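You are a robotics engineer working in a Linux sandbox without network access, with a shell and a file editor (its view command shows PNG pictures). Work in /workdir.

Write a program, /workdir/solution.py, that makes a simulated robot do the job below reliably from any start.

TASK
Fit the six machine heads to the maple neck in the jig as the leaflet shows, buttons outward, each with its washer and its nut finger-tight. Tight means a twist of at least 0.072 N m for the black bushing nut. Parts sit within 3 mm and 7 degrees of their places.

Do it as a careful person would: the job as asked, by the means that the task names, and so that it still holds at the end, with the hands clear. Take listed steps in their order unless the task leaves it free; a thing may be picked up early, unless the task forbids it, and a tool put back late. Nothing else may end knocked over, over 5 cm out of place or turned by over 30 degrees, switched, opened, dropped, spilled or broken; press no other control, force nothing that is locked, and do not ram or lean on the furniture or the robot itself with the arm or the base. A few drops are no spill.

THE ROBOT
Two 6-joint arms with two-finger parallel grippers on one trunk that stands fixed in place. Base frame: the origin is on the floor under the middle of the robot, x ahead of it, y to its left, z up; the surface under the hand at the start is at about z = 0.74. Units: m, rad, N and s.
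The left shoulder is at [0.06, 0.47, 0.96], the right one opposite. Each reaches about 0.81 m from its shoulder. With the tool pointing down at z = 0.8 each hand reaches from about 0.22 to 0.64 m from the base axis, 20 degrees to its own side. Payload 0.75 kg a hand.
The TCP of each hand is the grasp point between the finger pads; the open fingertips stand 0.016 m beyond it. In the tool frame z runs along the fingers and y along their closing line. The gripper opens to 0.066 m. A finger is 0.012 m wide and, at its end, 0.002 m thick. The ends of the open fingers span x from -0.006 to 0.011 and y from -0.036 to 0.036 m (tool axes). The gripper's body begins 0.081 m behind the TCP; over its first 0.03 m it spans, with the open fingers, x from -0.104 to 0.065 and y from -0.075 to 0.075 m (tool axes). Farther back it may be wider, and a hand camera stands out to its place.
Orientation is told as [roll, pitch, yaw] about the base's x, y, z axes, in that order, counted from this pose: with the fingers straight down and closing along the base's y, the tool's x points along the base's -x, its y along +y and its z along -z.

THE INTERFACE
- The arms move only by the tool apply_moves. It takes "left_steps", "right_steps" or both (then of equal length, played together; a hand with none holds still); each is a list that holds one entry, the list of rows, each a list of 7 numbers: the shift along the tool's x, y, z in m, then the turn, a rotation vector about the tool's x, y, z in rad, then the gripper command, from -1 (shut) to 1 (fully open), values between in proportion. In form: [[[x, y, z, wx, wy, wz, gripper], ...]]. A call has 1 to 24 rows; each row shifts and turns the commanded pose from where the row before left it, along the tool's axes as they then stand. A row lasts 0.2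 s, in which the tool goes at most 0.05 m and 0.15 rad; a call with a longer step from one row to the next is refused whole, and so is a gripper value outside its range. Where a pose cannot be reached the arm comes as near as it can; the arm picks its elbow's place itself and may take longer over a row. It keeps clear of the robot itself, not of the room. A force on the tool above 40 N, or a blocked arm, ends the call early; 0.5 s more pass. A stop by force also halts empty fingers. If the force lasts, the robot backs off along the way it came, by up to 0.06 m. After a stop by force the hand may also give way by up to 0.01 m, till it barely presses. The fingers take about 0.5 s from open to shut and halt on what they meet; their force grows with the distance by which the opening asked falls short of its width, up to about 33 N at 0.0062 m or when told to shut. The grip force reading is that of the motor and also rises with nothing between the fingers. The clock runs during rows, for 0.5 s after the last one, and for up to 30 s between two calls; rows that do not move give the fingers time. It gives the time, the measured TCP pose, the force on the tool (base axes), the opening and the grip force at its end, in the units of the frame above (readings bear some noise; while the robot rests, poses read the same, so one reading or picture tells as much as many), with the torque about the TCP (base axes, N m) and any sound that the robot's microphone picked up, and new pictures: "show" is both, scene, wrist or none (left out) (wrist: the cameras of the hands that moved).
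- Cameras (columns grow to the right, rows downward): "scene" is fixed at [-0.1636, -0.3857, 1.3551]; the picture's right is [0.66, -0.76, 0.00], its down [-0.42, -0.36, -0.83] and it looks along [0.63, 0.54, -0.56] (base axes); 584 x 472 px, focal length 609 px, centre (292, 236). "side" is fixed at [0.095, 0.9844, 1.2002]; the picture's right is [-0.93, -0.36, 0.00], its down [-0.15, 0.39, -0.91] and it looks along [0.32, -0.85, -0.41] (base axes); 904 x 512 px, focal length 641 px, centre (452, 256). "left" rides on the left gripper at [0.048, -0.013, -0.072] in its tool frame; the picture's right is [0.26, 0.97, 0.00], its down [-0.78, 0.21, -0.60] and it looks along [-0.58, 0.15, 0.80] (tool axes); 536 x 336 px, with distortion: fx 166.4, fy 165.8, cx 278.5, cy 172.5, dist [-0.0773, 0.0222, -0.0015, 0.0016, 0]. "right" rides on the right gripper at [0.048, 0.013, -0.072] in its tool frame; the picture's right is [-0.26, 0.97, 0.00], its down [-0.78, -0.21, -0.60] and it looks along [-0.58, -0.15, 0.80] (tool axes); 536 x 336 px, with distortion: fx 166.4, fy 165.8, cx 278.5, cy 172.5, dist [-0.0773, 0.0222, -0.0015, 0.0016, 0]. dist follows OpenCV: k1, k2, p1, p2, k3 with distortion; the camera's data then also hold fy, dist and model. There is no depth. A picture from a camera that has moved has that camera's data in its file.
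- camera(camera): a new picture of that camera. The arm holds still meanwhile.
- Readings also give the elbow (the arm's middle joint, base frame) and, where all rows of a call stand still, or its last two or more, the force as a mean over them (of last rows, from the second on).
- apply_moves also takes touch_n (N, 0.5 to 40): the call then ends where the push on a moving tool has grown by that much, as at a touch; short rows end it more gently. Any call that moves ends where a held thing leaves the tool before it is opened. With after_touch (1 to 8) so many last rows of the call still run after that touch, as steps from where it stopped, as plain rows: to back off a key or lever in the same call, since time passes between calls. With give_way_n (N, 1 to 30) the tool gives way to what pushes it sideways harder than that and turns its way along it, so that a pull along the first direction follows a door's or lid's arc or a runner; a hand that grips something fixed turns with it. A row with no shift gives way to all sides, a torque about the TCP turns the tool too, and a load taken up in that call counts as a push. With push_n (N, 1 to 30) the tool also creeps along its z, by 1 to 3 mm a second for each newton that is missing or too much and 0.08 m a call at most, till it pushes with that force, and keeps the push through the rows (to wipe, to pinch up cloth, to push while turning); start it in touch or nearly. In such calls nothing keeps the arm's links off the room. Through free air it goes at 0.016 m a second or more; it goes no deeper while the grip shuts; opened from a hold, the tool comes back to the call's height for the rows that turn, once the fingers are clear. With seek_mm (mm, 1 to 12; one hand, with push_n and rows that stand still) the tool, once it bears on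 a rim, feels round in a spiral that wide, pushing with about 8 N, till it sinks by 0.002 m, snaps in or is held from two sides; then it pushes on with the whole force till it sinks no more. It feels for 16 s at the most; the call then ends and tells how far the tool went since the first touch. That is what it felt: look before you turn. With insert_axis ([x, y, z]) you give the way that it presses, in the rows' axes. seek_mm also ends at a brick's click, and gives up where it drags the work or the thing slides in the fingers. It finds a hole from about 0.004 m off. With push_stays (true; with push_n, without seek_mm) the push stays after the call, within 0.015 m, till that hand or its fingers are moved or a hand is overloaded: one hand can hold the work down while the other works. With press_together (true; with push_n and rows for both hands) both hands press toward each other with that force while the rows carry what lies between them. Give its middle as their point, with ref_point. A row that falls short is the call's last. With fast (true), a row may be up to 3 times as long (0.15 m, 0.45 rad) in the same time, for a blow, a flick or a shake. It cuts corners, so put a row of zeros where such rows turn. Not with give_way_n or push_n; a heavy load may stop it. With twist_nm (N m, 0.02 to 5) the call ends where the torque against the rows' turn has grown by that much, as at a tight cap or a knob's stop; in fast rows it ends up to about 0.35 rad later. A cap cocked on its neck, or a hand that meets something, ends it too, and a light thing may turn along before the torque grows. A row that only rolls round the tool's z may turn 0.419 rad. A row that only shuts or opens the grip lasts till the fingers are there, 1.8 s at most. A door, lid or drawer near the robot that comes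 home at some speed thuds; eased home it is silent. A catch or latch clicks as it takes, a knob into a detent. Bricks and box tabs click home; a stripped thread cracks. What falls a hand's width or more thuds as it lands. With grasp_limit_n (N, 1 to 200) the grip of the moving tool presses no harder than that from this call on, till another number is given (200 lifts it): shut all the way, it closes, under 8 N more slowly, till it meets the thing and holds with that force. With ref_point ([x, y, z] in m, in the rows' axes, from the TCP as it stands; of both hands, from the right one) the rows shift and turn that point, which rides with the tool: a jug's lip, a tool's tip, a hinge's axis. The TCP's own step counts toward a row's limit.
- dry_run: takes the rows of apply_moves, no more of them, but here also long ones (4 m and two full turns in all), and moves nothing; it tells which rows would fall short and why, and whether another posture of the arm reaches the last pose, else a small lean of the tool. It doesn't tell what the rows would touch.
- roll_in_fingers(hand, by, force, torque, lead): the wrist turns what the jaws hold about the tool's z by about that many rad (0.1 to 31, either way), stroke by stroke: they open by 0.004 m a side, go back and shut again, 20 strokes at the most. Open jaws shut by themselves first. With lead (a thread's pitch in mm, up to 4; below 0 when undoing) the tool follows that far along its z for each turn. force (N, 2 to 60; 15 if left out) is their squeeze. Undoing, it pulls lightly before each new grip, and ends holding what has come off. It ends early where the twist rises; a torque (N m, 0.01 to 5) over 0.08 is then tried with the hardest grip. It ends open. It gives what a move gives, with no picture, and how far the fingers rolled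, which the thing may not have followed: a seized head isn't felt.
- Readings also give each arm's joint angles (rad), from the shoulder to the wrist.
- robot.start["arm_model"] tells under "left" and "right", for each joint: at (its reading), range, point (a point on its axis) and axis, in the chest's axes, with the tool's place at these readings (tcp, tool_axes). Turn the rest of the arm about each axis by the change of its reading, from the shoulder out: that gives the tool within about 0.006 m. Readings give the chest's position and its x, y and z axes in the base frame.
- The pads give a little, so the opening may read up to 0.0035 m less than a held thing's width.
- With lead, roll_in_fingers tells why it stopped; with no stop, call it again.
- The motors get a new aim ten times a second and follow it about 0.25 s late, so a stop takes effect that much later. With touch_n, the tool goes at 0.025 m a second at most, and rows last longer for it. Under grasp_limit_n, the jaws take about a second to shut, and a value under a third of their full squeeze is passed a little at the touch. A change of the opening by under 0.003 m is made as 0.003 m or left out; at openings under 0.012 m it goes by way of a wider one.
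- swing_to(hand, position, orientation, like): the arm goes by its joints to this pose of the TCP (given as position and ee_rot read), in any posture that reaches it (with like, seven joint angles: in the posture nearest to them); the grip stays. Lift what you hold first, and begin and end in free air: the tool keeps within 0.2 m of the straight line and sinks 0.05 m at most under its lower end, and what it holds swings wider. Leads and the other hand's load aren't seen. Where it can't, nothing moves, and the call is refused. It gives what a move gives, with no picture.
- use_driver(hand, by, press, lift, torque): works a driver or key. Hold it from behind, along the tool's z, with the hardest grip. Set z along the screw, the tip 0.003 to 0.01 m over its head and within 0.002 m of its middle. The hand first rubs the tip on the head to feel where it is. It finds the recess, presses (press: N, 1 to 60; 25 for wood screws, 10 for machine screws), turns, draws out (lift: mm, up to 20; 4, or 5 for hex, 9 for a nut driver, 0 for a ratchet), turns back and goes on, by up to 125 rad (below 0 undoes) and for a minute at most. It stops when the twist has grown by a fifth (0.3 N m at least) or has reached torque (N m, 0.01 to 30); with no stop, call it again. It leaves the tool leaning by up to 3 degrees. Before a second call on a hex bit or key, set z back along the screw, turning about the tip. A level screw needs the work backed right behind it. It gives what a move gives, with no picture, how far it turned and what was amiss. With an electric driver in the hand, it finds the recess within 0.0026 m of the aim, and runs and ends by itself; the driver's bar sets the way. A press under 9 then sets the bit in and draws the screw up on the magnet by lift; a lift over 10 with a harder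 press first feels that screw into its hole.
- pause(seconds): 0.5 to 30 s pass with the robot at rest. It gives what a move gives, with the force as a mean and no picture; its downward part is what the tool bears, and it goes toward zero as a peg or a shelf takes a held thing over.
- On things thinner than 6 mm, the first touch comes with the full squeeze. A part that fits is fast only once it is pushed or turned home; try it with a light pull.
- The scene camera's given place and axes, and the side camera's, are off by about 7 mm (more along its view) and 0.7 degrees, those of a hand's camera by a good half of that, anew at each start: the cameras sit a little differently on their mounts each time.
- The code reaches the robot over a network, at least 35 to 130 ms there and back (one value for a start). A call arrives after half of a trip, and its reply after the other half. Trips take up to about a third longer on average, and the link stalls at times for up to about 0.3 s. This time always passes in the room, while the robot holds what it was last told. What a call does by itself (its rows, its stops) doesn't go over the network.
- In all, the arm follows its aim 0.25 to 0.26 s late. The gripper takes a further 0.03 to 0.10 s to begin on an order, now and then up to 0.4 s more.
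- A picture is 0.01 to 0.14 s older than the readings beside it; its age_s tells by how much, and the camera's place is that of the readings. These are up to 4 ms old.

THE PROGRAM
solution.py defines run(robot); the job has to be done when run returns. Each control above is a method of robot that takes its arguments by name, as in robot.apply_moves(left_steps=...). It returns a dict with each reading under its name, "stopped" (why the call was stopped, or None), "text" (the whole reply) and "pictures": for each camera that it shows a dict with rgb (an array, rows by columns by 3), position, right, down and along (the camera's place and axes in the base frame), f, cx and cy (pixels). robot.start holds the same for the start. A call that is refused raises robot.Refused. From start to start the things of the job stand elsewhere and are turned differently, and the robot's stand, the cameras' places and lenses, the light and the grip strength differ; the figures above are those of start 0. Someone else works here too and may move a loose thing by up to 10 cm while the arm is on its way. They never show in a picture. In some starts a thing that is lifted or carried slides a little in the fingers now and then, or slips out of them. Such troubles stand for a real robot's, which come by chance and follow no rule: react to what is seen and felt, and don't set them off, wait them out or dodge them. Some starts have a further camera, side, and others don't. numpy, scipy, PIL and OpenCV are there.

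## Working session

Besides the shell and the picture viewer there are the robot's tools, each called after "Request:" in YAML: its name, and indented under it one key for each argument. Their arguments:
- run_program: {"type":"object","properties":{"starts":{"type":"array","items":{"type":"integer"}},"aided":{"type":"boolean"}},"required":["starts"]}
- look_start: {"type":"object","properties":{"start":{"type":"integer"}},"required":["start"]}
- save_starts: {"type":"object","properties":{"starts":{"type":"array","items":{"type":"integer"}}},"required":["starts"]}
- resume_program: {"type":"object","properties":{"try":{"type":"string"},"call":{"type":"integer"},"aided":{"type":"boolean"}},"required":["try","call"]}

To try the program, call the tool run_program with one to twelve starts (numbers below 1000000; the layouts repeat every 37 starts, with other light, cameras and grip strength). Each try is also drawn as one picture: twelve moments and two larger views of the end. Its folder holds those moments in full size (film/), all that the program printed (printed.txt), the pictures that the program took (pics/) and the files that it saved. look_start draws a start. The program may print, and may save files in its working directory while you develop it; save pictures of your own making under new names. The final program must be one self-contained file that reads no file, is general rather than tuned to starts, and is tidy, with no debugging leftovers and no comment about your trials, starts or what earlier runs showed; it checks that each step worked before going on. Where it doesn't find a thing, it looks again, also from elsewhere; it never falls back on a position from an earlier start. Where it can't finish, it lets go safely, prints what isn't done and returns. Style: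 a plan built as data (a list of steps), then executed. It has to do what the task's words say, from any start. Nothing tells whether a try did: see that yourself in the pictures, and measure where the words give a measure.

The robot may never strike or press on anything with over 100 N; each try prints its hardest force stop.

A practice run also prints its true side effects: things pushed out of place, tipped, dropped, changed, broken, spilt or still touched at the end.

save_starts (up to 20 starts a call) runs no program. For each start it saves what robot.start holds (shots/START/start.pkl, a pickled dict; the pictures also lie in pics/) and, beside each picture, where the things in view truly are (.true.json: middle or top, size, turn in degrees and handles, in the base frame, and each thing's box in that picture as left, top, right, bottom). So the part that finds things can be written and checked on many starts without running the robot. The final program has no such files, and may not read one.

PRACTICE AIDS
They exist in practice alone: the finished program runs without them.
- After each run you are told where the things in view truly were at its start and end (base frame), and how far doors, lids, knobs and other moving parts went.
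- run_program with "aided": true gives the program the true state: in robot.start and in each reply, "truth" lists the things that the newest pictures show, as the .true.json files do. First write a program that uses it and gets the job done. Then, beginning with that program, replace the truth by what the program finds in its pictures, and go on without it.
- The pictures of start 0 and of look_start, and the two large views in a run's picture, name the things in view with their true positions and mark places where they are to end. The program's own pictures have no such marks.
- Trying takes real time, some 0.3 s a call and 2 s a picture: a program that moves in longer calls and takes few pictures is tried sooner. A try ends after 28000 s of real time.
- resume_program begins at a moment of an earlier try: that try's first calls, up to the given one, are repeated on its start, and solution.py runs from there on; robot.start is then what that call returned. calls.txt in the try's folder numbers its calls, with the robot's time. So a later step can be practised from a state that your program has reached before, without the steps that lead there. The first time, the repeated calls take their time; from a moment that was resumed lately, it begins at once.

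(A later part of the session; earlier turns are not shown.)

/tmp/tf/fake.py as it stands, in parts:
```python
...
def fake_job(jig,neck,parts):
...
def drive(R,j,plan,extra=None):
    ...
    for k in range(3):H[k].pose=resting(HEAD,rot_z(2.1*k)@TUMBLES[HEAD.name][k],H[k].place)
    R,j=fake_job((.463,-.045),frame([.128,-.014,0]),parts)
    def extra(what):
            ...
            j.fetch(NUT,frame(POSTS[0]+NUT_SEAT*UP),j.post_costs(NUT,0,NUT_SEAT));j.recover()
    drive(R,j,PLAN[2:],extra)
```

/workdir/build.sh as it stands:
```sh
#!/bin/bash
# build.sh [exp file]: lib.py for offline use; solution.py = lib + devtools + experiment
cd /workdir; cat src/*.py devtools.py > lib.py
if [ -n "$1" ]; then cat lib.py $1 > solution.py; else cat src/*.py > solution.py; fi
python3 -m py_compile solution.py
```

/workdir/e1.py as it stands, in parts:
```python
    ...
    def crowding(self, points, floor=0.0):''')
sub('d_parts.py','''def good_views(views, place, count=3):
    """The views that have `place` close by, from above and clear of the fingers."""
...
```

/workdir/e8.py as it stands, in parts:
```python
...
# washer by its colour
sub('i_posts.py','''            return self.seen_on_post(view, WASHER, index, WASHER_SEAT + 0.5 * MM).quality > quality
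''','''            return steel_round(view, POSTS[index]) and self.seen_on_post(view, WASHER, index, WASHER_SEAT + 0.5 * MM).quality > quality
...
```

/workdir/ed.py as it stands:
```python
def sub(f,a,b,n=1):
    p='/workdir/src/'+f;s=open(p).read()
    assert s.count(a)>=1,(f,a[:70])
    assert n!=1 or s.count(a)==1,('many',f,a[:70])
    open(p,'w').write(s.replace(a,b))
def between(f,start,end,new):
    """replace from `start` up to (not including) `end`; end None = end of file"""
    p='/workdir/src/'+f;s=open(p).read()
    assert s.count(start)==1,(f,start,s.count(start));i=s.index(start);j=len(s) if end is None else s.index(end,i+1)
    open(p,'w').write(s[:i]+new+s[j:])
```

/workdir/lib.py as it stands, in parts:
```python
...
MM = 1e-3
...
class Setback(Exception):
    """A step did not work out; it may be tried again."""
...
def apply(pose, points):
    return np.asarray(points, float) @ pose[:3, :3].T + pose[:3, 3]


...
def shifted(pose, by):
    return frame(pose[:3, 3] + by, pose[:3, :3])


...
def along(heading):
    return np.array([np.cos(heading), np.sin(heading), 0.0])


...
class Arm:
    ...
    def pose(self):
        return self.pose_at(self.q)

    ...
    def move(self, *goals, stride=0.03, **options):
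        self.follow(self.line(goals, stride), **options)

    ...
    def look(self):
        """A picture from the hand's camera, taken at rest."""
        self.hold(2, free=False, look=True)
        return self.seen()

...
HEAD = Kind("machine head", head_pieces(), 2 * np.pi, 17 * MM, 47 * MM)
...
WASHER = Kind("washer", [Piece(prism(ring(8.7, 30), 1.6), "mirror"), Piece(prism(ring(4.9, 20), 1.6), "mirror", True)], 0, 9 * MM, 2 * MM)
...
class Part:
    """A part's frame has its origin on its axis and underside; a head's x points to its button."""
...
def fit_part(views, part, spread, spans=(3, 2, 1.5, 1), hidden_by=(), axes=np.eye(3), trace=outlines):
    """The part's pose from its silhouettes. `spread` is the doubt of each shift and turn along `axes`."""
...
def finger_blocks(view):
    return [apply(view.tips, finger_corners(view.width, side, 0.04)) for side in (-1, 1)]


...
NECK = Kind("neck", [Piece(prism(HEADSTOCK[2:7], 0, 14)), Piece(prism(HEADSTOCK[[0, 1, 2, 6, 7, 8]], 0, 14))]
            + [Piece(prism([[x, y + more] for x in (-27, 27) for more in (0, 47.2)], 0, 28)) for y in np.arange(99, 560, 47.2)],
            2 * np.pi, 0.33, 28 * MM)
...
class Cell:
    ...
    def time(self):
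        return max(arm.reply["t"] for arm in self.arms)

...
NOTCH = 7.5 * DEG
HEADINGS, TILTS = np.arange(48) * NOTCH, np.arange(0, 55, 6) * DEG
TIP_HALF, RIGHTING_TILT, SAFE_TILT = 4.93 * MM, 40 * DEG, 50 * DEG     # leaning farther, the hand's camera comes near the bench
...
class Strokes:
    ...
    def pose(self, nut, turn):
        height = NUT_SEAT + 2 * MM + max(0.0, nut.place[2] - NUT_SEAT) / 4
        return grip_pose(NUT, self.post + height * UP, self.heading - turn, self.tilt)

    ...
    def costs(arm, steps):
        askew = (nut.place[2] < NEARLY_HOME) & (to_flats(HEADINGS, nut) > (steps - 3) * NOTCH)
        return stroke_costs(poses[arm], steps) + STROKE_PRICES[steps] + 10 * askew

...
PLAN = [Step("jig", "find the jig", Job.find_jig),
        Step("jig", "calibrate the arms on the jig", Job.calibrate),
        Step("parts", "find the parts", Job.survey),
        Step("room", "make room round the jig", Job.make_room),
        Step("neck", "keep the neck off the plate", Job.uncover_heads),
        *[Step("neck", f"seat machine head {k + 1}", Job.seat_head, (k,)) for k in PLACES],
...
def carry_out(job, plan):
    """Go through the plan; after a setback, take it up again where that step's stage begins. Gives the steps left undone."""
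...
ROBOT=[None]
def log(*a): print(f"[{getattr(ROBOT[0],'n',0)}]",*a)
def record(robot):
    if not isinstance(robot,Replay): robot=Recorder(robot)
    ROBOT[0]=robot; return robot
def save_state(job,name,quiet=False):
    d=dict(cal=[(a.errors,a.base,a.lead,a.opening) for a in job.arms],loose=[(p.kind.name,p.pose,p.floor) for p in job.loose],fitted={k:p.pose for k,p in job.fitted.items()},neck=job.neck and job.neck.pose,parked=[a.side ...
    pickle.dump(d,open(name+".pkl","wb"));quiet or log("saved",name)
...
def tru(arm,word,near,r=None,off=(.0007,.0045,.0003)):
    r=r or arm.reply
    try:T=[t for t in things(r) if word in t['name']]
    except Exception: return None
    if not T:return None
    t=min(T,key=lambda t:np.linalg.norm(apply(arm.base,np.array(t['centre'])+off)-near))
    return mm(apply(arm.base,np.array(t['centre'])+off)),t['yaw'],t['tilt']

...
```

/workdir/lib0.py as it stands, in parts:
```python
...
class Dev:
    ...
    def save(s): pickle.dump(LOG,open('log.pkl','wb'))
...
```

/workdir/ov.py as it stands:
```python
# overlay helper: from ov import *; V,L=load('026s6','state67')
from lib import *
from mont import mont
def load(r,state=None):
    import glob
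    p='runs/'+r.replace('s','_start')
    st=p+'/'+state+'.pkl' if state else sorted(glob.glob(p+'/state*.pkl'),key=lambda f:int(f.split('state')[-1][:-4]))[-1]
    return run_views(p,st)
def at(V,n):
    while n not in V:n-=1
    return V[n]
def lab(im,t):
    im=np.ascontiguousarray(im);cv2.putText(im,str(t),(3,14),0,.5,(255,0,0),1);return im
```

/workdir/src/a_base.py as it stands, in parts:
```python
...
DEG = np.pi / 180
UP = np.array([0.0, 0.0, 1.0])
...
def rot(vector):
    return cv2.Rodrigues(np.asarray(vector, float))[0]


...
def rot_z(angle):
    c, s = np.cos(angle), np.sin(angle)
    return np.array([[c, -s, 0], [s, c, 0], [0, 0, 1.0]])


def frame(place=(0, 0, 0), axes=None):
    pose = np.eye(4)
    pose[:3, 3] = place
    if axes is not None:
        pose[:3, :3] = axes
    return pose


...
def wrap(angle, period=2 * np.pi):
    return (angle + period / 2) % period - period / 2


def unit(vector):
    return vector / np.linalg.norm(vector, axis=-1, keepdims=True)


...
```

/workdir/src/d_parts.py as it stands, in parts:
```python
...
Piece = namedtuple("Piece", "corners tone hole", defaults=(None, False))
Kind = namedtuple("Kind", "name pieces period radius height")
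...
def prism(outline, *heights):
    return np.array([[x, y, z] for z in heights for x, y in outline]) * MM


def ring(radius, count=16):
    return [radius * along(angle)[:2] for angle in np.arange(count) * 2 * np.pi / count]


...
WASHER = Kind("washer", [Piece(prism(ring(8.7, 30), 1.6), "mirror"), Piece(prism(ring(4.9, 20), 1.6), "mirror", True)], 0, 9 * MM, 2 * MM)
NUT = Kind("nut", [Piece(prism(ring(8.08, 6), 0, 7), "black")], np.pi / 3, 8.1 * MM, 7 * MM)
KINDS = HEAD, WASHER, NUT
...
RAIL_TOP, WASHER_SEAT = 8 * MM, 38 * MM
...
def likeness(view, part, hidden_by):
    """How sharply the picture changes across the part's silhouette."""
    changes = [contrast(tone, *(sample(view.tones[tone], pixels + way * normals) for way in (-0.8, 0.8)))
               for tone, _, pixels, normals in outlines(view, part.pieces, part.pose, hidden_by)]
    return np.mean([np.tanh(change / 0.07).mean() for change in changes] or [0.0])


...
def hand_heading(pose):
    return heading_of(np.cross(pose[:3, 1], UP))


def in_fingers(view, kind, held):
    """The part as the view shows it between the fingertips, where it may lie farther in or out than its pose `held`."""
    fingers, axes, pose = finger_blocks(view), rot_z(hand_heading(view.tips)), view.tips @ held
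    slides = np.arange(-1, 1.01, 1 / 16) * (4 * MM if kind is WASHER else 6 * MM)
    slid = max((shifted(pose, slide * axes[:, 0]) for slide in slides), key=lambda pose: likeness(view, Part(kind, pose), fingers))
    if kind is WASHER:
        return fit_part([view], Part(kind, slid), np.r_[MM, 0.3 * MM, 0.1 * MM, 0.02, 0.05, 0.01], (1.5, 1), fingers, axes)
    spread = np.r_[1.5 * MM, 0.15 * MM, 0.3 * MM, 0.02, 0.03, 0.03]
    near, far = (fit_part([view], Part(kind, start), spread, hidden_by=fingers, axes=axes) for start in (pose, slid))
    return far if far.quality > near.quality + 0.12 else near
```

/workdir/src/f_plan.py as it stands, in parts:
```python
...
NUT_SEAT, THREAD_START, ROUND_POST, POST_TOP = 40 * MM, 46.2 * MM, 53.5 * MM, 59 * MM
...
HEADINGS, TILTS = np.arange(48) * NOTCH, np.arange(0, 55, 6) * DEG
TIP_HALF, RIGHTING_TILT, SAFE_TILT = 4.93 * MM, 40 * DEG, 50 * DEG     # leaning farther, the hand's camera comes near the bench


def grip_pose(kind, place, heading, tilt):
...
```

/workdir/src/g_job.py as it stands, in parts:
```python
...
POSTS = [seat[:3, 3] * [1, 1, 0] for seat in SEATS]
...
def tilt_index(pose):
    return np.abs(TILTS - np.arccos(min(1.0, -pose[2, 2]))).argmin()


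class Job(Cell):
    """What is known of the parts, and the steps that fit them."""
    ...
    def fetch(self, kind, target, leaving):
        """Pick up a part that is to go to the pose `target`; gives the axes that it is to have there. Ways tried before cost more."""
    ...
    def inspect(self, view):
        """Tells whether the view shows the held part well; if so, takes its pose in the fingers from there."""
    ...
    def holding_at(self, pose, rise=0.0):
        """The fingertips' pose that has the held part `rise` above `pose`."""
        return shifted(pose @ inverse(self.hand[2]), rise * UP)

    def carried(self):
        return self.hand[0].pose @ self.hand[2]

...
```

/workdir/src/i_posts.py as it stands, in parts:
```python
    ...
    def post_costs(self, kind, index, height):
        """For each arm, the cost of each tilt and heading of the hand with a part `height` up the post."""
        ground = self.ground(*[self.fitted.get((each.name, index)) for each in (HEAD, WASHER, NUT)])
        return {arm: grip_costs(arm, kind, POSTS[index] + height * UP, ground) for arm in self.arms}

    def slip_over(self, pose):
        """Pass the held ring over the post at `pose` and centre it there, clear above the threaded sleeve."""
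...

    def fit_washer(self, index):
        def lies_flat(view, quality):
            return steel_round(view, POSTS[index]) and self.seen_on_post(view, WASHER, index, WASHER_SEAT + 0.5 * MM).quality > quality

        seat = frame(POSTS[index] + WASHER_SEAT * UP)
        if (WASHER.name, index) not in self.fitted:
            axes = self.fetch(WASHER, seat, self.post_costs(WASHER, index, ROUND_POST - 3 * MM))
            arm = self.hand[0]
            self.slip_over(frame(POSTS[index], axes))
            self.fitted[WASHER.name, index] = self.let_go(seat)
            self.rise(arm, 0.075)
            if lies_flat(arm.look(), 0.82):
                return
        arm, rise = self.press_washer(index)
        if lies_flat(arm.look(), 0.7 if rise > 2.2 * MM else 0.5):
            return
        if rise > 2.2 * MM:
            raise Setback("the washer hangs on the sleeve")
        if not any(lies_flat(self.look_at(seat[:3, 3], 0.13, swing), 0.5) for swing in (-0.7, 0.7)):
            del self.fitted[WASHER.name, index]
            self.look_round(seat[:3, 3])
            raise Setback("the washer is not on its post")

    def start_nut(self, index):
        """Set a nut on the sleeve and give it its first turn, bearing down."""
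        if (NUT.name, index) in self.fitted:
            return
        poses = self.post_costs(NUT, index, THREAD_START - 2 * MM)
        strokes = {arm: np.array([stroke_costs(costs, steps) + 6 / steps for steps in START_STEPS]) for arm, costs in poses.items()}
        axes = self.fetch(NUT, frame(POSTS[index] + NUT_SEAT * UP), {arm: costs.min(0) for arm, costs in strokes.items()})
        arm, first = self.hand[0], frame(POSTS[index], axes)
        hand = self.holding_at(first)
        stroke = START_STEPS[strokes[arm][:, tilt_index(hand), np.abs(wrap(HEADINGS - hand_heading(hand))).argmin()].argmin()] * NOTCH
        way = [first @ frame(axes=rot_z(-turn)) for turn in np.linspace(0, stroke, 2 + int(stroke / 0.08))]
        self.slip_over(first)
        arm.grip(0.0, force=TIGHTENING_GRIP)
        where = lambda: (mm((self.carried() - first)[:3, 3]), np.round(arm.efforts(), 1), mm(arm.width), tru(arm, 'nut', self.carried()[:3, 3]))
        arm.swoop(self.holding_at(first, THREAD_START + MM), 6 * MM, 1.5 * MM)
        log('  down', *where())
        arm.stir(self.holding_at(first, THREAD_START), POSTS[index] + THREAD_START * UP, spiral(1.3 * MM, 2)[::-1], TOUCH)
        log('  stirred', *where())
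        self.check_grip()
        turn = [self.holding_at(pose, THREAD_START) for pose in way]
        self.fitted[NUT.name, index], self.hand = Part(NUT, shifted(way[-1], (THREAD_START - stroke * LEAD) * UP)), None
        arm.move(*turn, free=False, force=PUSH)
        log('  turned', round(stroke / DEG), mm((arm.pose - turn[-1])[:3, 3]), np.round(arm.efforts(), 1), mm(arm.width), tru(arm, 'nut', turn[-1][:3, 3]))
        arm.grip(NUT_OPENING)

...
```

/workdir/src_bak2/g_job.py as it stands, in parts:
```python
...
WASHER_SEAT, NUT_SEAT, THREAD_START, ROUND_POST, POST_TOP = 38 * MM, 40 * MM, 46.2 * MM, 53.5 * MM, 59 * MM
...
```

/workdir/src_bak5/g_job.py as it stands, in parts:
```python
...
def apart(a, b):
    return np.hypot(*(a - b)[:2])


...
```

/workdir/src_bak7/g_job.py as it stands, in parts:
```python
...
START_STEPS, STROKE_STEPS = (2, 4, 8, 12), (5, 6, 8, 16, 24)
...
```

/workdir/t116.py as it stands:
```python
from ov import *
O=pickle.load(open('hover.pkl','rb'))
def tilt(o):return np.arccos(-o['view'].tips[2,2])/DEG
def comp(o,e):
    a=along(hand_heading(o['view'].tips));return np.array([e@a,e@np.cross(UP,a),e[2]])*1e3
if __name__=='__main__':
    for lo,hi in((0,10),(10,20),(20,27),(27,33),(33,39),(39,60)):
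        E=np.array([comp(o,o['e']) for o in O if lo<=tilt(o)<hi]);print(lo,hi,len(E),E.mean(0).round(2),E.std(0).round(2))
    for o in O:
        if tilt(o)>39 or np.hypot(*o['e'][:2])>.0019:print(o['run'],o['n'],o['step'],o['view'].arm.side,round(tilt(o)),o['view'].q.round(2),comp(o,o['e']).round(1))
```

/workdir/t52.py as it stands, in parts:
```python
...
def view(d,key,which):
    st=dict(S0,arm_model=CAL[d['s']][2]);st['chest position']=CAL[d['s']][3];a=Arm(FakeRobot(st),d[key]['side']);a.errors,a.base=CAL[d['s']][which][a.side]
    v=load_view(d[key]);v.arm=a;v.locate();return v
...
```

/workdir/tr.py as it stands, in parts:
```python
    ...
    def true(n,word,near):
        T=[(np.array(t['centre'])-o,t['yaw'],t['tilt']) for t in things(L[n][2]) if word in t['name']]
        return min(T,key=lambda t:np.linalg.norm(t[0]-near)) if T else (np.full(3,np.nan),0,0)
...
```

```bash
cd /workdir; grep -h "== fit washer [13]" runs/035_start81/printed.txt runs/024_start0/printed.txt runs/02[678]_start7/printed.txt runs/030_start7/printed.txt runs/031_start44/printed.txt | head -20; grep -h "^\[[0-9]*\] ==" runs/032_start65/printed.txt runs/033_start65/printed.txt runs/034_start39/printed.txt | head -30; ls -l --time-style=full-iso runs/036_start11[1-9]/printed.txt runs/036_start12*/printed.txt | awk '{print $7,$9}'; awk '/== fit washer 3/,/== fit washer 4/' runs/035_start81/printed.txt | cut -c1-220
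```

```text
[470] == fit washer 1 997 real 848
[524] == fit washer 3 1081 real 911
[470] == fit washer 1 1076 real 746
[536] == fit washer 3 1178 real 814
[551] == fit washer 3 1210 real 836
[0] == keep the neck off the plate 776 real 0
[0] == seat machine head 6 776 real 0
[23] == recover 893 real 102
[23] == keep the neck off the plate 893 real 102
[23] == seat machine head 6 893 real 102
[50] == recover 1022 real 251
[50] == keep the neck off the plate 1022 real 251
[50] == seat machine head 6 1022 real 251
[90] == recover 1260 real 542
[90] == keep the neck off the plate 1260 real 542
[90] == seat machine head 6 1260 real 542
[129] == recover 1495 real 854
[129] == keep the neck off the plate 1495 real 854
[129] == seat machine head 6 1495 real 854
[0] == keep the neck off the plate 776 real 0
[0] == seat machine head 6 776 real 0
[16] == recover 870 real 93
[16] == keep the neck off the plate 870 real 93
[16] == seat machine head 6 870 real 93
[0] == fit washer 1 806 real 0
[23] == recover 850 real 32
[23] == fit washer 1 850 real 32
10:27:26.546362466 runs/036_start111/printed.txt
10:32:08.818452641 runs/036_start112/printed.txt
10:27:51.130322261 runs/036_start113/printed.txt
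10:30:32.846054612 runs/036_start114/printed.txt
10:27:40.505503654 runs/036_start115/printed.txt
10:27:24.010395707 runs/036_start116/printed.txt
10:32:02.659789078 runs/036_start117/printed.txt
09:38:09.181619234 runs/036_start118/printed.txt
10:28:02.086184588 runs/036_start119/printed.txt
10:46:27.577769027 runs/036_start120/printed.txt
10:21:23.453714053 runs/036_start121/printed.txt
10:38:01.923778075 runs/036_start122/printed.txt
[524] == fit washer 3 1081 real 911
[524] carry washer 6.0 right 48 300 98 [-121.9, -140.9, 0.0] [22.0, 42.0, 38.0]
[527]   hover [-0.3, 0.7, -0.0] 1.0 ([-123.1, -137.2, 0.5], 60.0, 0)
[532]   touch [1.0, -0.1, 0.6] [ 1.1 -6.1 -3.4]
[532]   near [0.3, 0.3, -0.0] 0.76
[533]   gripped 15.8 [5.8, -0.5, -0.1] [5.5, -0.2, 0.3]
[537]   in hand [0.7, 0.1, -0.0] [ 0.  1. -0.] 0.81 15.8 [23.2, 40.9, 75.4] ([23.8, 45.8, 75.5], 149.0, 1)
[544]    swoop 5 [1.7, 0.7, 9.1] [ 0.5 -0.9]
[545]   over [-0.2, -0.9, 53.2] [ 0.  -1.6 -0.9] ([21.8, 45.8, 53.5], 150.0, 1)
[551]   centred [-0.7, -0.4, 51.0] [-0.3 -1.5 -0.5] 15.8 ([21.8, 46.8, 51.5], 150.0, 1)
[554]   steel 11 20 1.4
[554]   on post washer [0.2, -0.9, 38.4] -14 0.9 ([20.8, 44.8, 39.5], 146.0, 0)
 1124 s  fit washer 3: done
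[554] == fit washer 4 1124 real 945
```

```bash
cd /workdir; cat t115.py; cat > t123.py <<'EOF'
from ov import *
from t116 import tilt,comp
W=pickle.load(open('hoverw2.pkl','rb'))
slides=np.arange(-1,1.01,1/16)*4*MM
rows=[]
for o in W:
    v=o['view'];A=o['prior'][:3,:3];k=(o['L'][0]+o['L'][1]).argmax()
    p=fit_part([v],Part(WASHER,shifted(o['prior'],slides[k]*A[:,0])),np.r_[MM,.3*MM,.1*MM,.02,.05,.01],(1.5,1),finger_blocks(v),A)
    est=(p.place-o['prior'][:3,3])@A[:,0]/MM
    corner=apply(v.tips,[TIP_HALF,0,0]);t=tilt(o)
    dz=(o['prior'][2,3]-corner[2])/MM;dx=(o['prior'][:3,3]-corner)@A[:,0]/MM
    ray=p.place-v.pose[:3,3];cot=(ray@A[:,0])/-ray[2]
    rows.append((t,cot,dz,dx,est,o['d'],o['d']-est,comp(o,o['e'])[2],p.quality))
R=np.array(rows);np.save('v/R.npy',R);np.set_printoptions(precision=2,suppress=True)
for lo,hi in((0,9),(9,15),(15,27),(27,33),(33,60),(15,60)):
    S=R[(R[:,0]>=lo)&(R[:,0]<hi)]
    X=np.c_[np.ones(len(S)),S[:,1]*S[:,2]];b=np.linalg.lstsq(X,S[:,6],rcond=None)[0]
    print(lo,hi,len(S),'cot',S[:,1].mean().round(2),'dz',S[:,2].mean().round(2),S[:,2].std().round(2),'err',S[:,6].mean().round(2),S[:,6].std().round(2),'fit',b,(S[:,6]-X@b).std().round(2),'true from corner',(S[:,3]+S[:,5]).mean().round(2),(S[:,3]+S[:,5]).std().round(2))
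print(R[R[:,0]>33])
EOF
python3 t123.py
```

```text
# collect hover views with truth
import re,glob,sys
from ov import *
from t103 import state_before
out=[]
for f in sorted(glob.glob('runs/03[15]_start*/printed.txt'))+sorted(glob.glob('runs/02[5-9]_start7/printed.txt'))+sorted(glob.glob('runs/0[23]*_start17/printed.txt')):
    p=f[:-12];txt=open(f,errors='ignore').read().replace('np.float64','');step=None;rows=[]
    for l in txt.split('\n'):
        m=re.search(r'== (fit washer|start nut) (\d)',l)
        if m:step=(m[1],int(m[2]))
        m=re.search(r'^\[(\d+)\]   in hand (\[[^\]]*\]) (\[[^\]]*\]) \(?([\d.]+)\)? ([\d.]+) (\[[^\]]*\]) \((\[[^\]]*\])',l)
        if m and step:
            est,tr=np.array(eval(m[6])),np.array(eval(m[7]))
            if est[2]>60 and np.linalg.norm(est-tr)<15 and float(m[4])>.6: rows.append((int(m[1]),step,(tr-est)*MM+[0,0,-.0025*(step[0]=='start nut')]))
    if len(rows)<3:continue
    try:V,L=run_views(p,state_before(p,rows[0][0]))
    except Exception as e:print(p,e);continue
    med=np.median([r[2] for r in rows],0)
    for n,step,e in rows:
        v=V[n];v.arm.robot=None;v.arm.reply=None;v.__dict__.pop('clear',None)
        out.append(dict(run=p[5:],n=n,step=step,e=e-med,view=v))
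    del V,L
pickle.dump(out,open('hover.pkl','wb'));print(len(out))
for o in sorted(out,key=lambda o:o['view'].q[2])[:24]:
    v=o['view'];rad=unit((v.tips[:3,3]-v.arm.root)*[1,1,0])
    print(o['run'],o['n'],o['step'],v.arm.side,'elbow',round(v.q[2],2),'radial',round(o['e']@rad*1e3,1),'across',round(o['e']@np.cross(UP,rad)*1e3,1),'z',round(o['e'][2]*1e3,1))
0 9 45 cot 0.58 dz -0.01 0.24 err -0.03 0.54 fit [-0.04 -0.94] 0.52 true from corner 4.44 1.54
9 15 22 cot 0.76 dz -0.08 0.31 err -0.07 0.78 fit [-0.09 -0.26] 0.77 true from corner 1.15 1.09
15 27 50 cot 1.01 dz -0.24 0.39 err 0.06 0.61 fit [ 0.03 -0.11] 0.61 true from corner 0.9 1.34
27 33 18 cot 1.44 dz -0.58 0.25 err -0.59 0.72 fit [-0.52  0.09] 0.72 true from corner 0.22 1.52
33 60 13 cot 2.01 dz -0.3 0.5 err -0.04 0.65 fit [0.07 0.19] 0.62 true from corner 1.05 1.1
15 60 81 cot 1.27 dz -0.32 0.41 err -0.1 0.69 fit [0.   0.24] 0.68 true from corner 0.78 1.38
[[36.76  1.78 -0.96 -0.47 -0.25 -0.75 -0.5   0.    0.79]
 [36.03  1.62 -0.47 -0.77  2.42  2.02 -0.4  -0.1   1.  ]
 [36.13  1.83 -0.95  0.43 -0.06 -0.47 -0.41  0.1   0.86]
 [35.77  1.79 -0.8  -0.79  1.86  2.06  0.2  -0.7   0.55]
 [36.29  1.69 -0.64  0.03  1.62  1.46 -0.16 -0.3   0.81]
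 [42.21  2.37 -0.62  0.43  1.99  1.1  -0.89  0.2   0.84]
 [47.89  3.18 -0.53 -0.73  1.88  2.31  0.43 -0.6   0.57]
 [42.24  2.29 -0.06  0.64  0.13  0.87  0.74 -0.4   0.89]
 [36.48  1.85 -0.23 -0.94  2.55  3.06  0.51 -0.3   0.9 ]
 [36.97  2.01  0.6   1.25 -0.49 -0.96 -0.47 -0.7   1.  ]
 [36.33  1.78  0.51  2.85 -1.23  0.18  1.42 -1.3   0.87]
 [36.84  1.98 -0.03  0.39 -0.04 -0.96 -0.92 -0.1   1.  ]
 [36.48  1.99  0.24  0.41  1.16  1.03 -0.13  0.4   0.95]]
```

```bash
cd /workdir; cp -r src src_bak11; sed -n 24,35p src/g_job.py; sed -n 120,126p src/a_base.py; python3 - <<'EOF'
from ed import *
sub('d_parts.py','''NUT = Kind("nut",''','''WASHER_BODY = WASHER._replace(pieces=[Piece(prism(ring(8.7, 30), 0, 1.6), "mirror")])
NUT = Kind("nut",''')
sub('d_parts.py','''    fingers, axes, pose = finger_blocks(view), rot_z(hand_heading(view.tips)), view.tips @ held
    slides = np.arange(-1, 1.01, 1 / 16) * (4 * MM if kind is WASHER else 6 * MM)
    slid = max((shifted(pose, slide * axes[:, 0]) for slide in slides), key=lambda pose: likeness(view, Part(kind, pose), fingers))
''','''    fingers, pose = finger_blocks(view), view.tips @ held
    shapes, reach, up = ((WASHER, WASHER_BODY), 4 * MM, pose[:3, 2]) if kind is WASHER else ((kind,), 6 * MM, UP)
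    ahead = unit(np.cross(view.tips[:3, 1], up))
    axes = np.array([ahead, np.cross(up, ahead), up]).T
    slid = max((shifted(pose, slide * reach * ahead) for slide in np.arange(-1, 1.01, 1 / 16)),
               key=lambda pose: sum(likeness(view, Part(shape, pose), fingers) for shape in shapes))
''')
sub('i_posts.py','''    def fit_washer(self, index):
''','''    def fetch_washer(self, index):
        """Pick up a washer; gives its pose at the post. A hand that leans far would see it edge on, so it grips steeper and tips it."""
        poses, last = self.post_costs(WASHER, index, ROUND_POST - 3 * MM), np.abs(TILTS - WASHER_TILT).argmin()
        leaving = {arm: np.vstack([costs[:last], costs[last:].min(0), costs[last + 1:] + 4.0]) for arm, costs in poses.items()}
        axes = self.fetch(WASHER, frame(POSTS[index] + WASHER_SEAT * UP), leaving)
        hand = self.holding_at(frame(axes=axes))
        row, column = grip_indices(hand)
        tip = TILTS[poses[self.hand[0]][row:, column].argmin()] * (row >= last)
        log('  tip', round(tip / DEG), row)
        return frame(POSTS[index], rot(-tip * hand[:3, 1]) @ axes)

    def fit_washer(self, index):
''')
sub('i_posts.py','''            axes = self.fetch(WASHER, seat, self.post_costs(WASHER, index, ROUND_POST - 3 * MM))
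            arm = self.hand[0]
            self.slip_over(frame(POSTS[index], axes))
''','''            self.slip_over(self.fetch_washer(index))
            arm = self.hand[0]
''')
sub('i_posts.py','''        hand = self.holding_at(first)
        stroke = START_STEPS[strokes[arm][:, tilt_index(hand), np.abs(wrap(HEADINGS - hand_heading(hand))).argmin()].argmin()] * NOTCH
''','''        row, column = grip_indices(self.holding_at(first))
        stroke = START_STEPS[strokes[arm][:, row, column].argmin()] * NOTCH
''')
EOF
grep -n "tilt_index" src/*.py; python3 - <<'EOF'
import json,glob
for s in range(37):
    for f in glob.glob(f'/workdir/shots/{s}/pics/*scene.true.json'):
        T=json.load(open(f));T=T['things'] if isinstance(T,dict) else T
        j=[t for t in T if 'jig' in t['name']]
        if j and j[0]['centre'][0]>.55:print(s,j[0]['centre'])
EOF
```

```text
def blocks_of(part):
    return [apply(part.pose, piece.corners) for piece in part.kind.pieces if not piece.hole]


def footprint(kind, pose):
    return np.vstack(blocks_of(Part(kind, pose))) * [1, 1, 0]


def tilt_index(pose):
    return np.abs(TILTS - np.arccos(min(1.0, -pose[2, 2]))).argmin()




def hand_axes(heading, tilt=0.0):
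    """Tool axes with a level closing line and the fingers leaning by `tilt` toward `heading`."""
    return rot_z(heading) @ rot_y(-tilt) @ FINGERS_DOWN


src/f_plan.py:170:    log('hook', round(price, 1), choice[0].side, round(hand_heading(choice[1]) / DEG), tilt_index(choice[1]) * 6, mm(start), mm(way))
src/g_job.py:32:def tilt_index(pose):
```

```bash
cd /workdir; python3 - <<'EOF'
from ed import *
sub('g_job.py','''def tilt_index(pose):
    return np.abs(TILTS - np.arccos(min(1.0, -pose[2, 2]))).argmin()
''','''def grip_indices(pose):
    """The row and the column that a table of costs has for the hand at `pose`."""
    return np.abs(TILTS - np.arccos(min(1.0, -pose[2, 2]))).argmin(), np.abs(wrap(HEADINGS - hand_heading(pose))).argmin()
''')
sub('f_plan.py','tilt_index(choice[1]) * 6','grip_indices(choice[1])[0] * 6')
sub('f_plan.py','''# leaning farther, the hand's camera comes near the bench
''','''# leaning farther, the hand's camera comes near the bench
WASHER_TILT = 36 * DEG                                                  # leaning farther, it sees a held washer nearly edge on
''')
EOF
cat > exp_w.py <<'EOF'
def run(robot):
    global attempt,log
    at,plain,began=attempt,log,time.time()
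    def log(*a):
        plain(*a)
        if time.time()-began>1440:raise RuntimeError('real time is up')
    def attempt(job,what,*a):
        n=ROBOT[0].n
        if not what.startswith('seat') or len(job.fitted)<int(what[-1]):log('==',what,round(ROBOT[0].last['t']),'real',round(time.time()-began))
        ok=at(job,what,*a)
        if ROBOT[0].n>n:save_state(job,f'state{ROBOT[0].n}',quiet=True)
        return ok
    slip,done=Job.slip_over,set()
    def slip_over(job,pose):
        index=int(np.argmin([apart(pose[:3,3],p) for p in POSTS]));arm=job.hand[0];push=0
        if index in(3,5) and index not in done:push=(3.3 if index==3 else -3.3)*MM
        done.add(index)
        slip(job,shifted(pose,push*along(hand_heading(job.holding_at(pose)))))
        arm.look();t=tru(arm,'washer',job.carried()[:3,3])
        plain('  CHECK',index,round(push/MM,1),np.round(job.hand[2],5).tolist(),np.round(pose,5).tolist(),t)
        want=np.arccos(min(1,pose[2,2]))/DEG
        if t and abs(t[2]-want)>15 or push:
            arm.move(job.holding_at(pose,POST_TOP+16*MM),stride=.004);v=arm.look()
            plain('  RAISED',tru(arm,'washer',job.carried()[:3,3]))
            if not job.inspect(v):raise Setback('hooked')
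            slip(job,pose);arm.look();t=tru(arm,'washer',job.carried()[:3,3])
            plain('  CHECK',index,0,np.round(job.hand[2],5).tolist(),np.round(pose,5).tolist(),t)
    Job.slip_over=slip_over
    try:
        job=Job(record(robot));print('UNDONE',[s.what for s in carry_out(job,[s for s in PLAN if 'nut' not in s.what])])
    except Exception:traceback.print_exc(file=sys.stdout)
    print(' '*2000+'.')
EOF
./build.sh exp_w.py; python3 fake.py | grep -i "tip\|UNDONE\|Error"; sed -e 's/(.463,-.045)/(.612,-.045)/' -e "s/drive(R,j,PLAN\[2:\],extra)/drive(R,j,PLAN[2:21],None)/" fake.py > /tmp/fake2.py; cp /tmp/fake2.py fake2.py; python3 fake2.py | grep -i "tip\|UNDONE\|Error\|carry washer"; python3 - <<'EOF'
import glob,pickle
seen={}
for f in sorted(glob.glob('/workdir/runs/0[23]*_start*/state*.pkl')):
    s=int(f.split('_start')[1].split('/')[0])%37
    if s in seen:continue
    d=pickle.load(open(f,'rb'))
    if d['loose']:
        import numpy as np
        seen[s]=np.linalg.inv(d['cal'][0][1])[:2,3].round(3).tolist()
print(sorted((v,k) for k,v in seen.items() if v[0]>.54))
EOF
```

```text
[389]   tip 0 0
[413]   tip 0 1
[437]   tip 0 3
[455]   tip 0 0
[473]   tip 0 1
[509]   tip 0 1
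UNDONE []
UNDONE ['make room round the jig', 'keep the neck off the plate', 'seat machine head 1', 'seat machine head 2', 'seat machine head 3', 'seat machine head 4', 'seat machine head 5', 'seat machine head 6', 'refine the calibration', 'lay the heel on its rest', 'lower the neck over the posts', 'align the neck', 'fit washer 1', 'fit washer 2', 'fit washer 3', 'fit washer 4', 'fit washer 5', 'fit washer 6']
[([0.562, 0.001], 36), ([0.562, 0.003], 27), ([0.563, -0.045], 17), ([0.564, 0.011], 25), ([0.564, 0.055], 9), ([0.569, -0.092], 23), ([0.614, -0.044], 7)]
```

```bash
cd /workdir; cat > fake2.py <<'EOF'
from fake import *
d=pickle.load(open('runs/035_start81/state470.pkl','rb'));K={k.name:k for k in(HEAD,WASHER,NUT)}
parts=[Part(K[k],p,0,*f) for k,p,*f in d['loose']]
R,j=fake_job((.614,-.044),frame([.128,-.014,0]),parts)
j.loose=parts;j.fitted={k:Part(K[k[0]],p) for k,p in d['fitted'].items()};j.neck=Part(NECK,d['neck'],1.)
drive(R,j,[s for s in PLAN if 'washer' in s.what])
EOF
python3 fake2.py | grep -i "tip\|UNDONE\|Error\|carry washer\|centred\|fit washer"
```

```text
== fit washer 1 0 0 0 1
[0] carry washer 3.3 right 36 22 7 [-122.3, 50.0, 0.4] [22.0, -42.0, 38.0]
[14]   tip 0 6
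[21]   centred [-0.1, 0.1, 53.5] [-0.6 -0.1  0. ] 16.2 None
    0 s  fit washer 1: done
== fit washer 2 24 38 6 1
[24] carry washer 3.7 right 36 75 -38 [-123.7, -23.0, -0.2] [22.0, 0.0, 38.0]
[39]   tip 6 6
[47]   centred [-0.0, -0.1, 53.2] [-0.6 -0.1  0. ] 16.2 None
    0 s  fit washer 2: done
== fit washer 3 50 78 12 2
[50] carry washer 5.1 right 36 120 -82 [-121.9, -140.9, 0.0] [22.0, 42.0, 38.0]
[59]   tip 12 6
[67]   centred [-0.1, 0.0, 53.3] [-0.6 -0.   0. ] 16.2 None
    0 s  fit washer 3: done
== fit washer 4 70 117 16 2
[70] carry washer 4.4 right 24 0 38 [-181.3, -1.3, 0.1] [-22.0, -42.0, 38.0]
[81]   tip 0 4
[88]   centred [-0.0, -0.0, 53.4] [-0.6 -0.1  0. ] 16.2 None
    0 s  fit washer 4: done
== fit washer 5 91 149 21 3
[91] carry washer 4.9 left 36 285 30 [-126.3, 162.4, 0.5] [-22.0, 0.0, 38.0]
[108]   tip 12 6
[116]   centred [0.0, 0.1, 53.3] [ 0.1 -0.5 -0.3] 16.2 None
    0 s  fit washer 5: done
== fit washer 6 119 196 27 4
[119] carry washer 3.8 left 36 292 23 [-81.2, 228.2, 0.5] [-22.0, 42.0, 38.0]
[128]   tip 6 6
[135]   centred [-0.0, 0.0, 53.3] [ 0.1 -0.5 -0.3] 16.2 None
    0 s  fit washer 6: done
UNDONE []
```

```bash
cd /workdir; python3 - <<'EOF'
from ed import *
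sub('i_posts.py','''        poses, last = self.post_costs(WASHER, index, ROUND_POST - 3 * MM), np.abs(TILTS - WASHER_TILT).argmin()
''','''        last, tipping = np.abs(TILTS - WASHER_TILT).argmin(), np.maximum(0.0, TILTS - WASHER_TILT)[:, None]
        poses = {arm: costs + 5.0 * tipping for arm, costs in self.post_costs(WASHER, index, ROUND_POST - 3 * MM).items()}
''')
EOF
./build.sh exp_w.py; python3 fake2.py | grep -i "tip\|UNDONE\|Error\|carry washer"
```

```text
[0] carry washer 3.3 right 36 22 7 [-122.3, 50.0, 0.4] [22.0, -42.0, 38.0]
[14]   tip 0 6
[24] carry washer 4.3 right 36 75 -38 [-123.7, -23.0, -0.2] [22.0, 0.0, 38.0]
[39]   tip 6 6
[50] carry washer 6.2 right 36 120 -82 [-121.9, -140.9, 0.0] [22.0, 42.0, 38.0]
[59]   tip 12 6
[70] carry washer 4.4 right 24 0 38 [-181.3, -1.3, 0.1] [-22.0, -42.0, 38.0]
[81]   tip 0 4
[91] carry washer 5.4 left 12 330 -15 [-81.2, 228.2, 0.5] [-130.0, 75.0, 0.0]
[117] carry washer 2.6 right 30 22 15 [-133.7, 79.0, -0.0] [-22.0, 0.0, 38.0]
[134]   tip 0 5
[144] carry washer 4.3 left 36 285 30 [-126.3, 162.4, 0.5] [-22.0, 42.0, 38.0]
[161]   tip 6 6
UNDONE []
```

Request:
run_program:
  starts: [118,155,192,229,266,303,340,171,165]
  aided: true

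```text
start 118: the program ran to its end; ended at 1452 s after 694 calls; force stops 0; side effects: nt washer4 is still touched; picture: runs/037_start118/film.png
truly, at the start (base frame, m): maple guitar neck middle [0.735, 0.256, 0.753], turned -89.0 degrees; black machine head middle [0.565, 0.598, 0.763], turned -127.0 degrees; steel washer middle [0.531, 0.184, 0.741], turned 79.0 degrees; black machine head middle [0.486, 0.253, 0.763], turned -166.0 degrees; steel washer middle [0.49, 0.005, 0.741], turned 89.0 degrees; black machine head middle [0.507, 0.347, 0.763], turned -26.0 degrees; steel washer middle [0.486, 0.118, 0.741], turned 111.0 degrees; black machine head middle [0.423, 0.254, 0.763], turned -79.0 degrees; steel washer middle [0.488, -0.068, 0.741], turned 95.0 degrees; black machine head middle [0.441, 0.425, 0.763], turned 102.0 degrees; steel washer middle [0.43, -0.046, 0.741], turned 88.0 degrees; black machine head middle [0.5, 0.457, 0.763], turned -8.0 degrees; steel washer middle [0.49, -0.186, 0.741], turned 60.0 degrees; black bushing nut middle [0.516, -0.029, 0.743], turned 179.0 degrees; black bushing nut middle [0.452, 0.184, 0.743], turned -155.0 degrees; black bushing nut middle [0.531, 0.121, 0.743], turned -150.0 degrees
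truly, at the end (base frame, m): maple guitar neck middle [0.612, 0.194, 0.778], turned -90.0 degrees; black machine head middle [0.575, -0.003, 0.775], turned 90.0 degrees; steel washer middle [0.59, -0.045, 0.78], turned 60.0 degrees; black machine head middle [0.574, -0.087, 0.775], turned 90.0 degrees; steel washer middle [0.634, -0.087, 0.78], turned 55.0 degrees; black machine head middle [0.65, -0.003, 0.775], turned -91.0 degrees; steel washer middle [0.634, -0.003, 0.78], turned 73.0 degrees; black machine head middle [0.65, -0.087, 0.775], turned -90.0 degrees; steel washer middle [0.633, -0.045, 0.78], turned 60.0 degrees; black machine head middle [0.575, -0.045, 0.775], turned 90.0 degrees; steel washer middle [0.508, 0.043, 0.754], turned 123.0 degrees; black machine head middle [0.65, -0.044, 0.775], turned -90.0 degrees; steel washer middle [0.589, -0.088, 0.78], turned 84.0 degrees; black bushing nut middle [0.516, -0.029, 0.743], turned 179.0 degrees; black bushing nut middle [0.452, 0.184, 0.743], turned -155.0 degrees; black bushing nut middle [0.531, 0.121, 0.743], turned -150.0 degrees
name, best.place))
    ~~~^^^^^^^^^^^^^^^^^^^^^^^^^^^^^^^^^^^^^^^^^^^^^^^^^^^^^^^^^^^^^^^^^^^^^^^^^^^^^^^^^^^^^^^^^^^^^^^^^^^^^^^^^^^^^^^^^^^^^^^^^^^^^^^^^^^^^^^^^^^^^^^^^^^^^^^^^^^^^^^^^^^^^^^^^^^^^^^^^^^^^^^^^^^^^^^^^^^^^^^^^^^^^^^^^^^^^^^^^^^^^^^^^^^^^^^^^^^^^^^^^^^^^^^^^^^^^^^^^^^^^^^^^
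  File "solution.py", line 2499, in log
    if time.time()-began>1440:raise RuntimeError('real time is up')
                              ^^^^^^^^^^^^^^^^^^^^^^^^^^^^^^^^^^^^^
RuntimeError: real time is up
                                                                                                                                                                                                                                                                                                                                                                                                                                                                                                                                                                                                                                                                                                                                                                                                                                                                                                                                                                                                                                                                                                                                                                                                                                                                                                                                                                                                                                                                                                                                                                                                                                                                                                                                                                                                                                                                                                                                                                                                                                                                                .

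start 155: the program ran to its end; ended at 1312 s after 678 calls; force stops 0; side effects: none; picture: runs/037_start155/film.png
truly, at the start (base frame, m): maple guitar neck middle [0.735, 0.256, 0.753], turned -89.0 degrees; black machine head middle [0.565, 0.598, 0.763], turned -127.0 degrees; steel washer middle [0.531, 0.184, 0.741], turned 79.0 degrees; black machine head middle [0.486, 0.253, 0.763], turned -166.0 degrees; steel washer middle [0.49, 0.005, 0.741], turned 89.0 degrees; black machine head middle [0.507, 0.347, 0.763], turned -26.0 degrees; steel washer middle [0.486, 0.118, 0.741], turned 111.0 degrees; black machine head middle [0.423, 0.254, 0.763], turned -79.0 degrees; steel washer middle [0.488, -0.068, 0.741], turned 95.0 degrees; black machine head middle [0.441, 0.425, 0.763], turned 102.0 degrees; steel washer middle [0.43, -0.046, 0.741], turned 88.0 degrees; black machine head middle [0.5, 0.457, 0.763], turned -8.0 degrees; steel washer middle [0.49, -0.186, 0.741], turned 60.0 degrees; black bushing nut middle [0.516, -0.029, 0.743], turned 179.0 degrees; black bushing nut middle [0.452, 0.184, 0.743], turned -155.0 degrees; black bushing nut middle [0.531, 0.121, 0.743], turned -150.0 degrees
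truly, at the end (base frame, m): maple guitar neck middle [0.612, 0.194, 0.778], turned -90.0 degrees; black machine head middle [0.574, -0.003, 0.775], turned 91.0 degrees; steel washer middle [0.59, -0.002, 0.78], turned 24.0 degrees; black machine head middle [0.575, -0.087, 0.775], turned 90.0 degrees; steel washer middle [0.634, -0.087, 0.78], turned 54.0 degrees; black machine head middle [0.649, -0.045, 0.775], turned -91.0 degrees; steel washer middle [0.59, -0.045, 0.78], turned 99.0 degrees; black machine head middle [0.649, -0.087, 0.775], turned -91.0 degrees; steel washer middle [0.634, -0.045, 0.78], turned 60.0 degrees; black machine head middle [0.574, -0.045, 0.775], turned 90.0 degrees; steel washer middle [0.59, -0.088, 0.78], turned 83.0 degrees; black machine head middle [0.649, -0.003, 0.775], turned -92.0 degrees; steel washer middle [0.634, -0.003, 0.78], turned 154.0 degrees; black bushing nut middle [0.495, -0.104, 0.743], turned 176.0 degrees; black bushing nut middle [0.452, 0.184, 0.743], turned -155.0 degrees; black bushing nut middle [0.531, 0.121, 0.743], turned -150.0 degrees
.5], 24.0, 0)
[665] looked round [-23.5, 42.6, 53.6] [0, 0, 0] []
 1284 s  recover: done
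[665] == fit washer 6 1284 real 1282
[671]    swoop 0 [1.2, -0.8, 7.8] [-0.2  0.8]
[674]   touch [-1.2, 1.3, 0.8] [-0.2 -4.1 -1.8]
[675]   touch [-1.1, 1.2, 0.6] [-0.2 -5.4 -2.4]
[675]   pressed 42 322 [-1.1, 1.2, 0.6] [-0.2 -5.4 -2.4] ([-22.8, 46.6, 38.5], 24.0, 0)
[678]   steel 12 21 1.45
[678]   on post washer [-0.4, 0.8, 38.3] 3 0.75 ([-22.8, 46.6, 38.5], 24.0, 0)
 1312 s  fit washer 6: done
UNDONE []
                                                                                                                                                                                                                                                                                                                                                                                                                                                                                                                                                                                                                                                                                                                                                                                                                                                                                                                                                                                                                                                                                                                                                                                                                                                                                                                                                                                                                                                                                                                                                                                                                                                                                                                                                                                                                                                                                                                                                                                                                                                                       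         .

start 192: the program ran to its end; ended at 1452 s after 761 calls; force stops 0; side effects: none; picture: runs/037_start192/film.png
truly, at the start (base frame, m): maple guitar neck middle [0.734, 0.256, 0.753], turned -89.0 degrees; black machine head middle [0.565, 0.598, 0.763], turned -127.0 degrees; steel washer middle [0.531, 0.184, 0.741], turned 79.0 degrees; black machine head middle [0.486, 0.253, 0.763], turned -166.0 degrees; steel washer middle [0.49, 0.006, 0.741], turned 89.0 degrees; black machine head middle [0.506, 0.347, 0.763], turned -26.0 degrees; steel washer middle [0.486, 0.118, 0.741], turned 111.0 degrees; black machine head middle [0.423, 0.254, 0.763], turned -79.0 degrees; steel washer middle [0.488, -0.068, 0.741], turned 95.0 degrees; black machine head middle [0.441, 0.425, 0.763], turned 102.0 degrees; steel washer middle [0.43, -0.046, 0.741], turned 88.0 degrees; black machine head middle [0.5, 0.457, 0.763], turned -8.0 degrees; steel washer middle [0.49, -0.186, 0.741], turned 60.0 degrees; black bushing nut middle [0.516, -0.028, 0.743], turned 179.0 degrees; black bushing nut middle [0.452, 0.184, 0.743], turned -155.0 degrees; black bushing nut middle [0.531, 0.121, 0.743], turned -150.0 degrees
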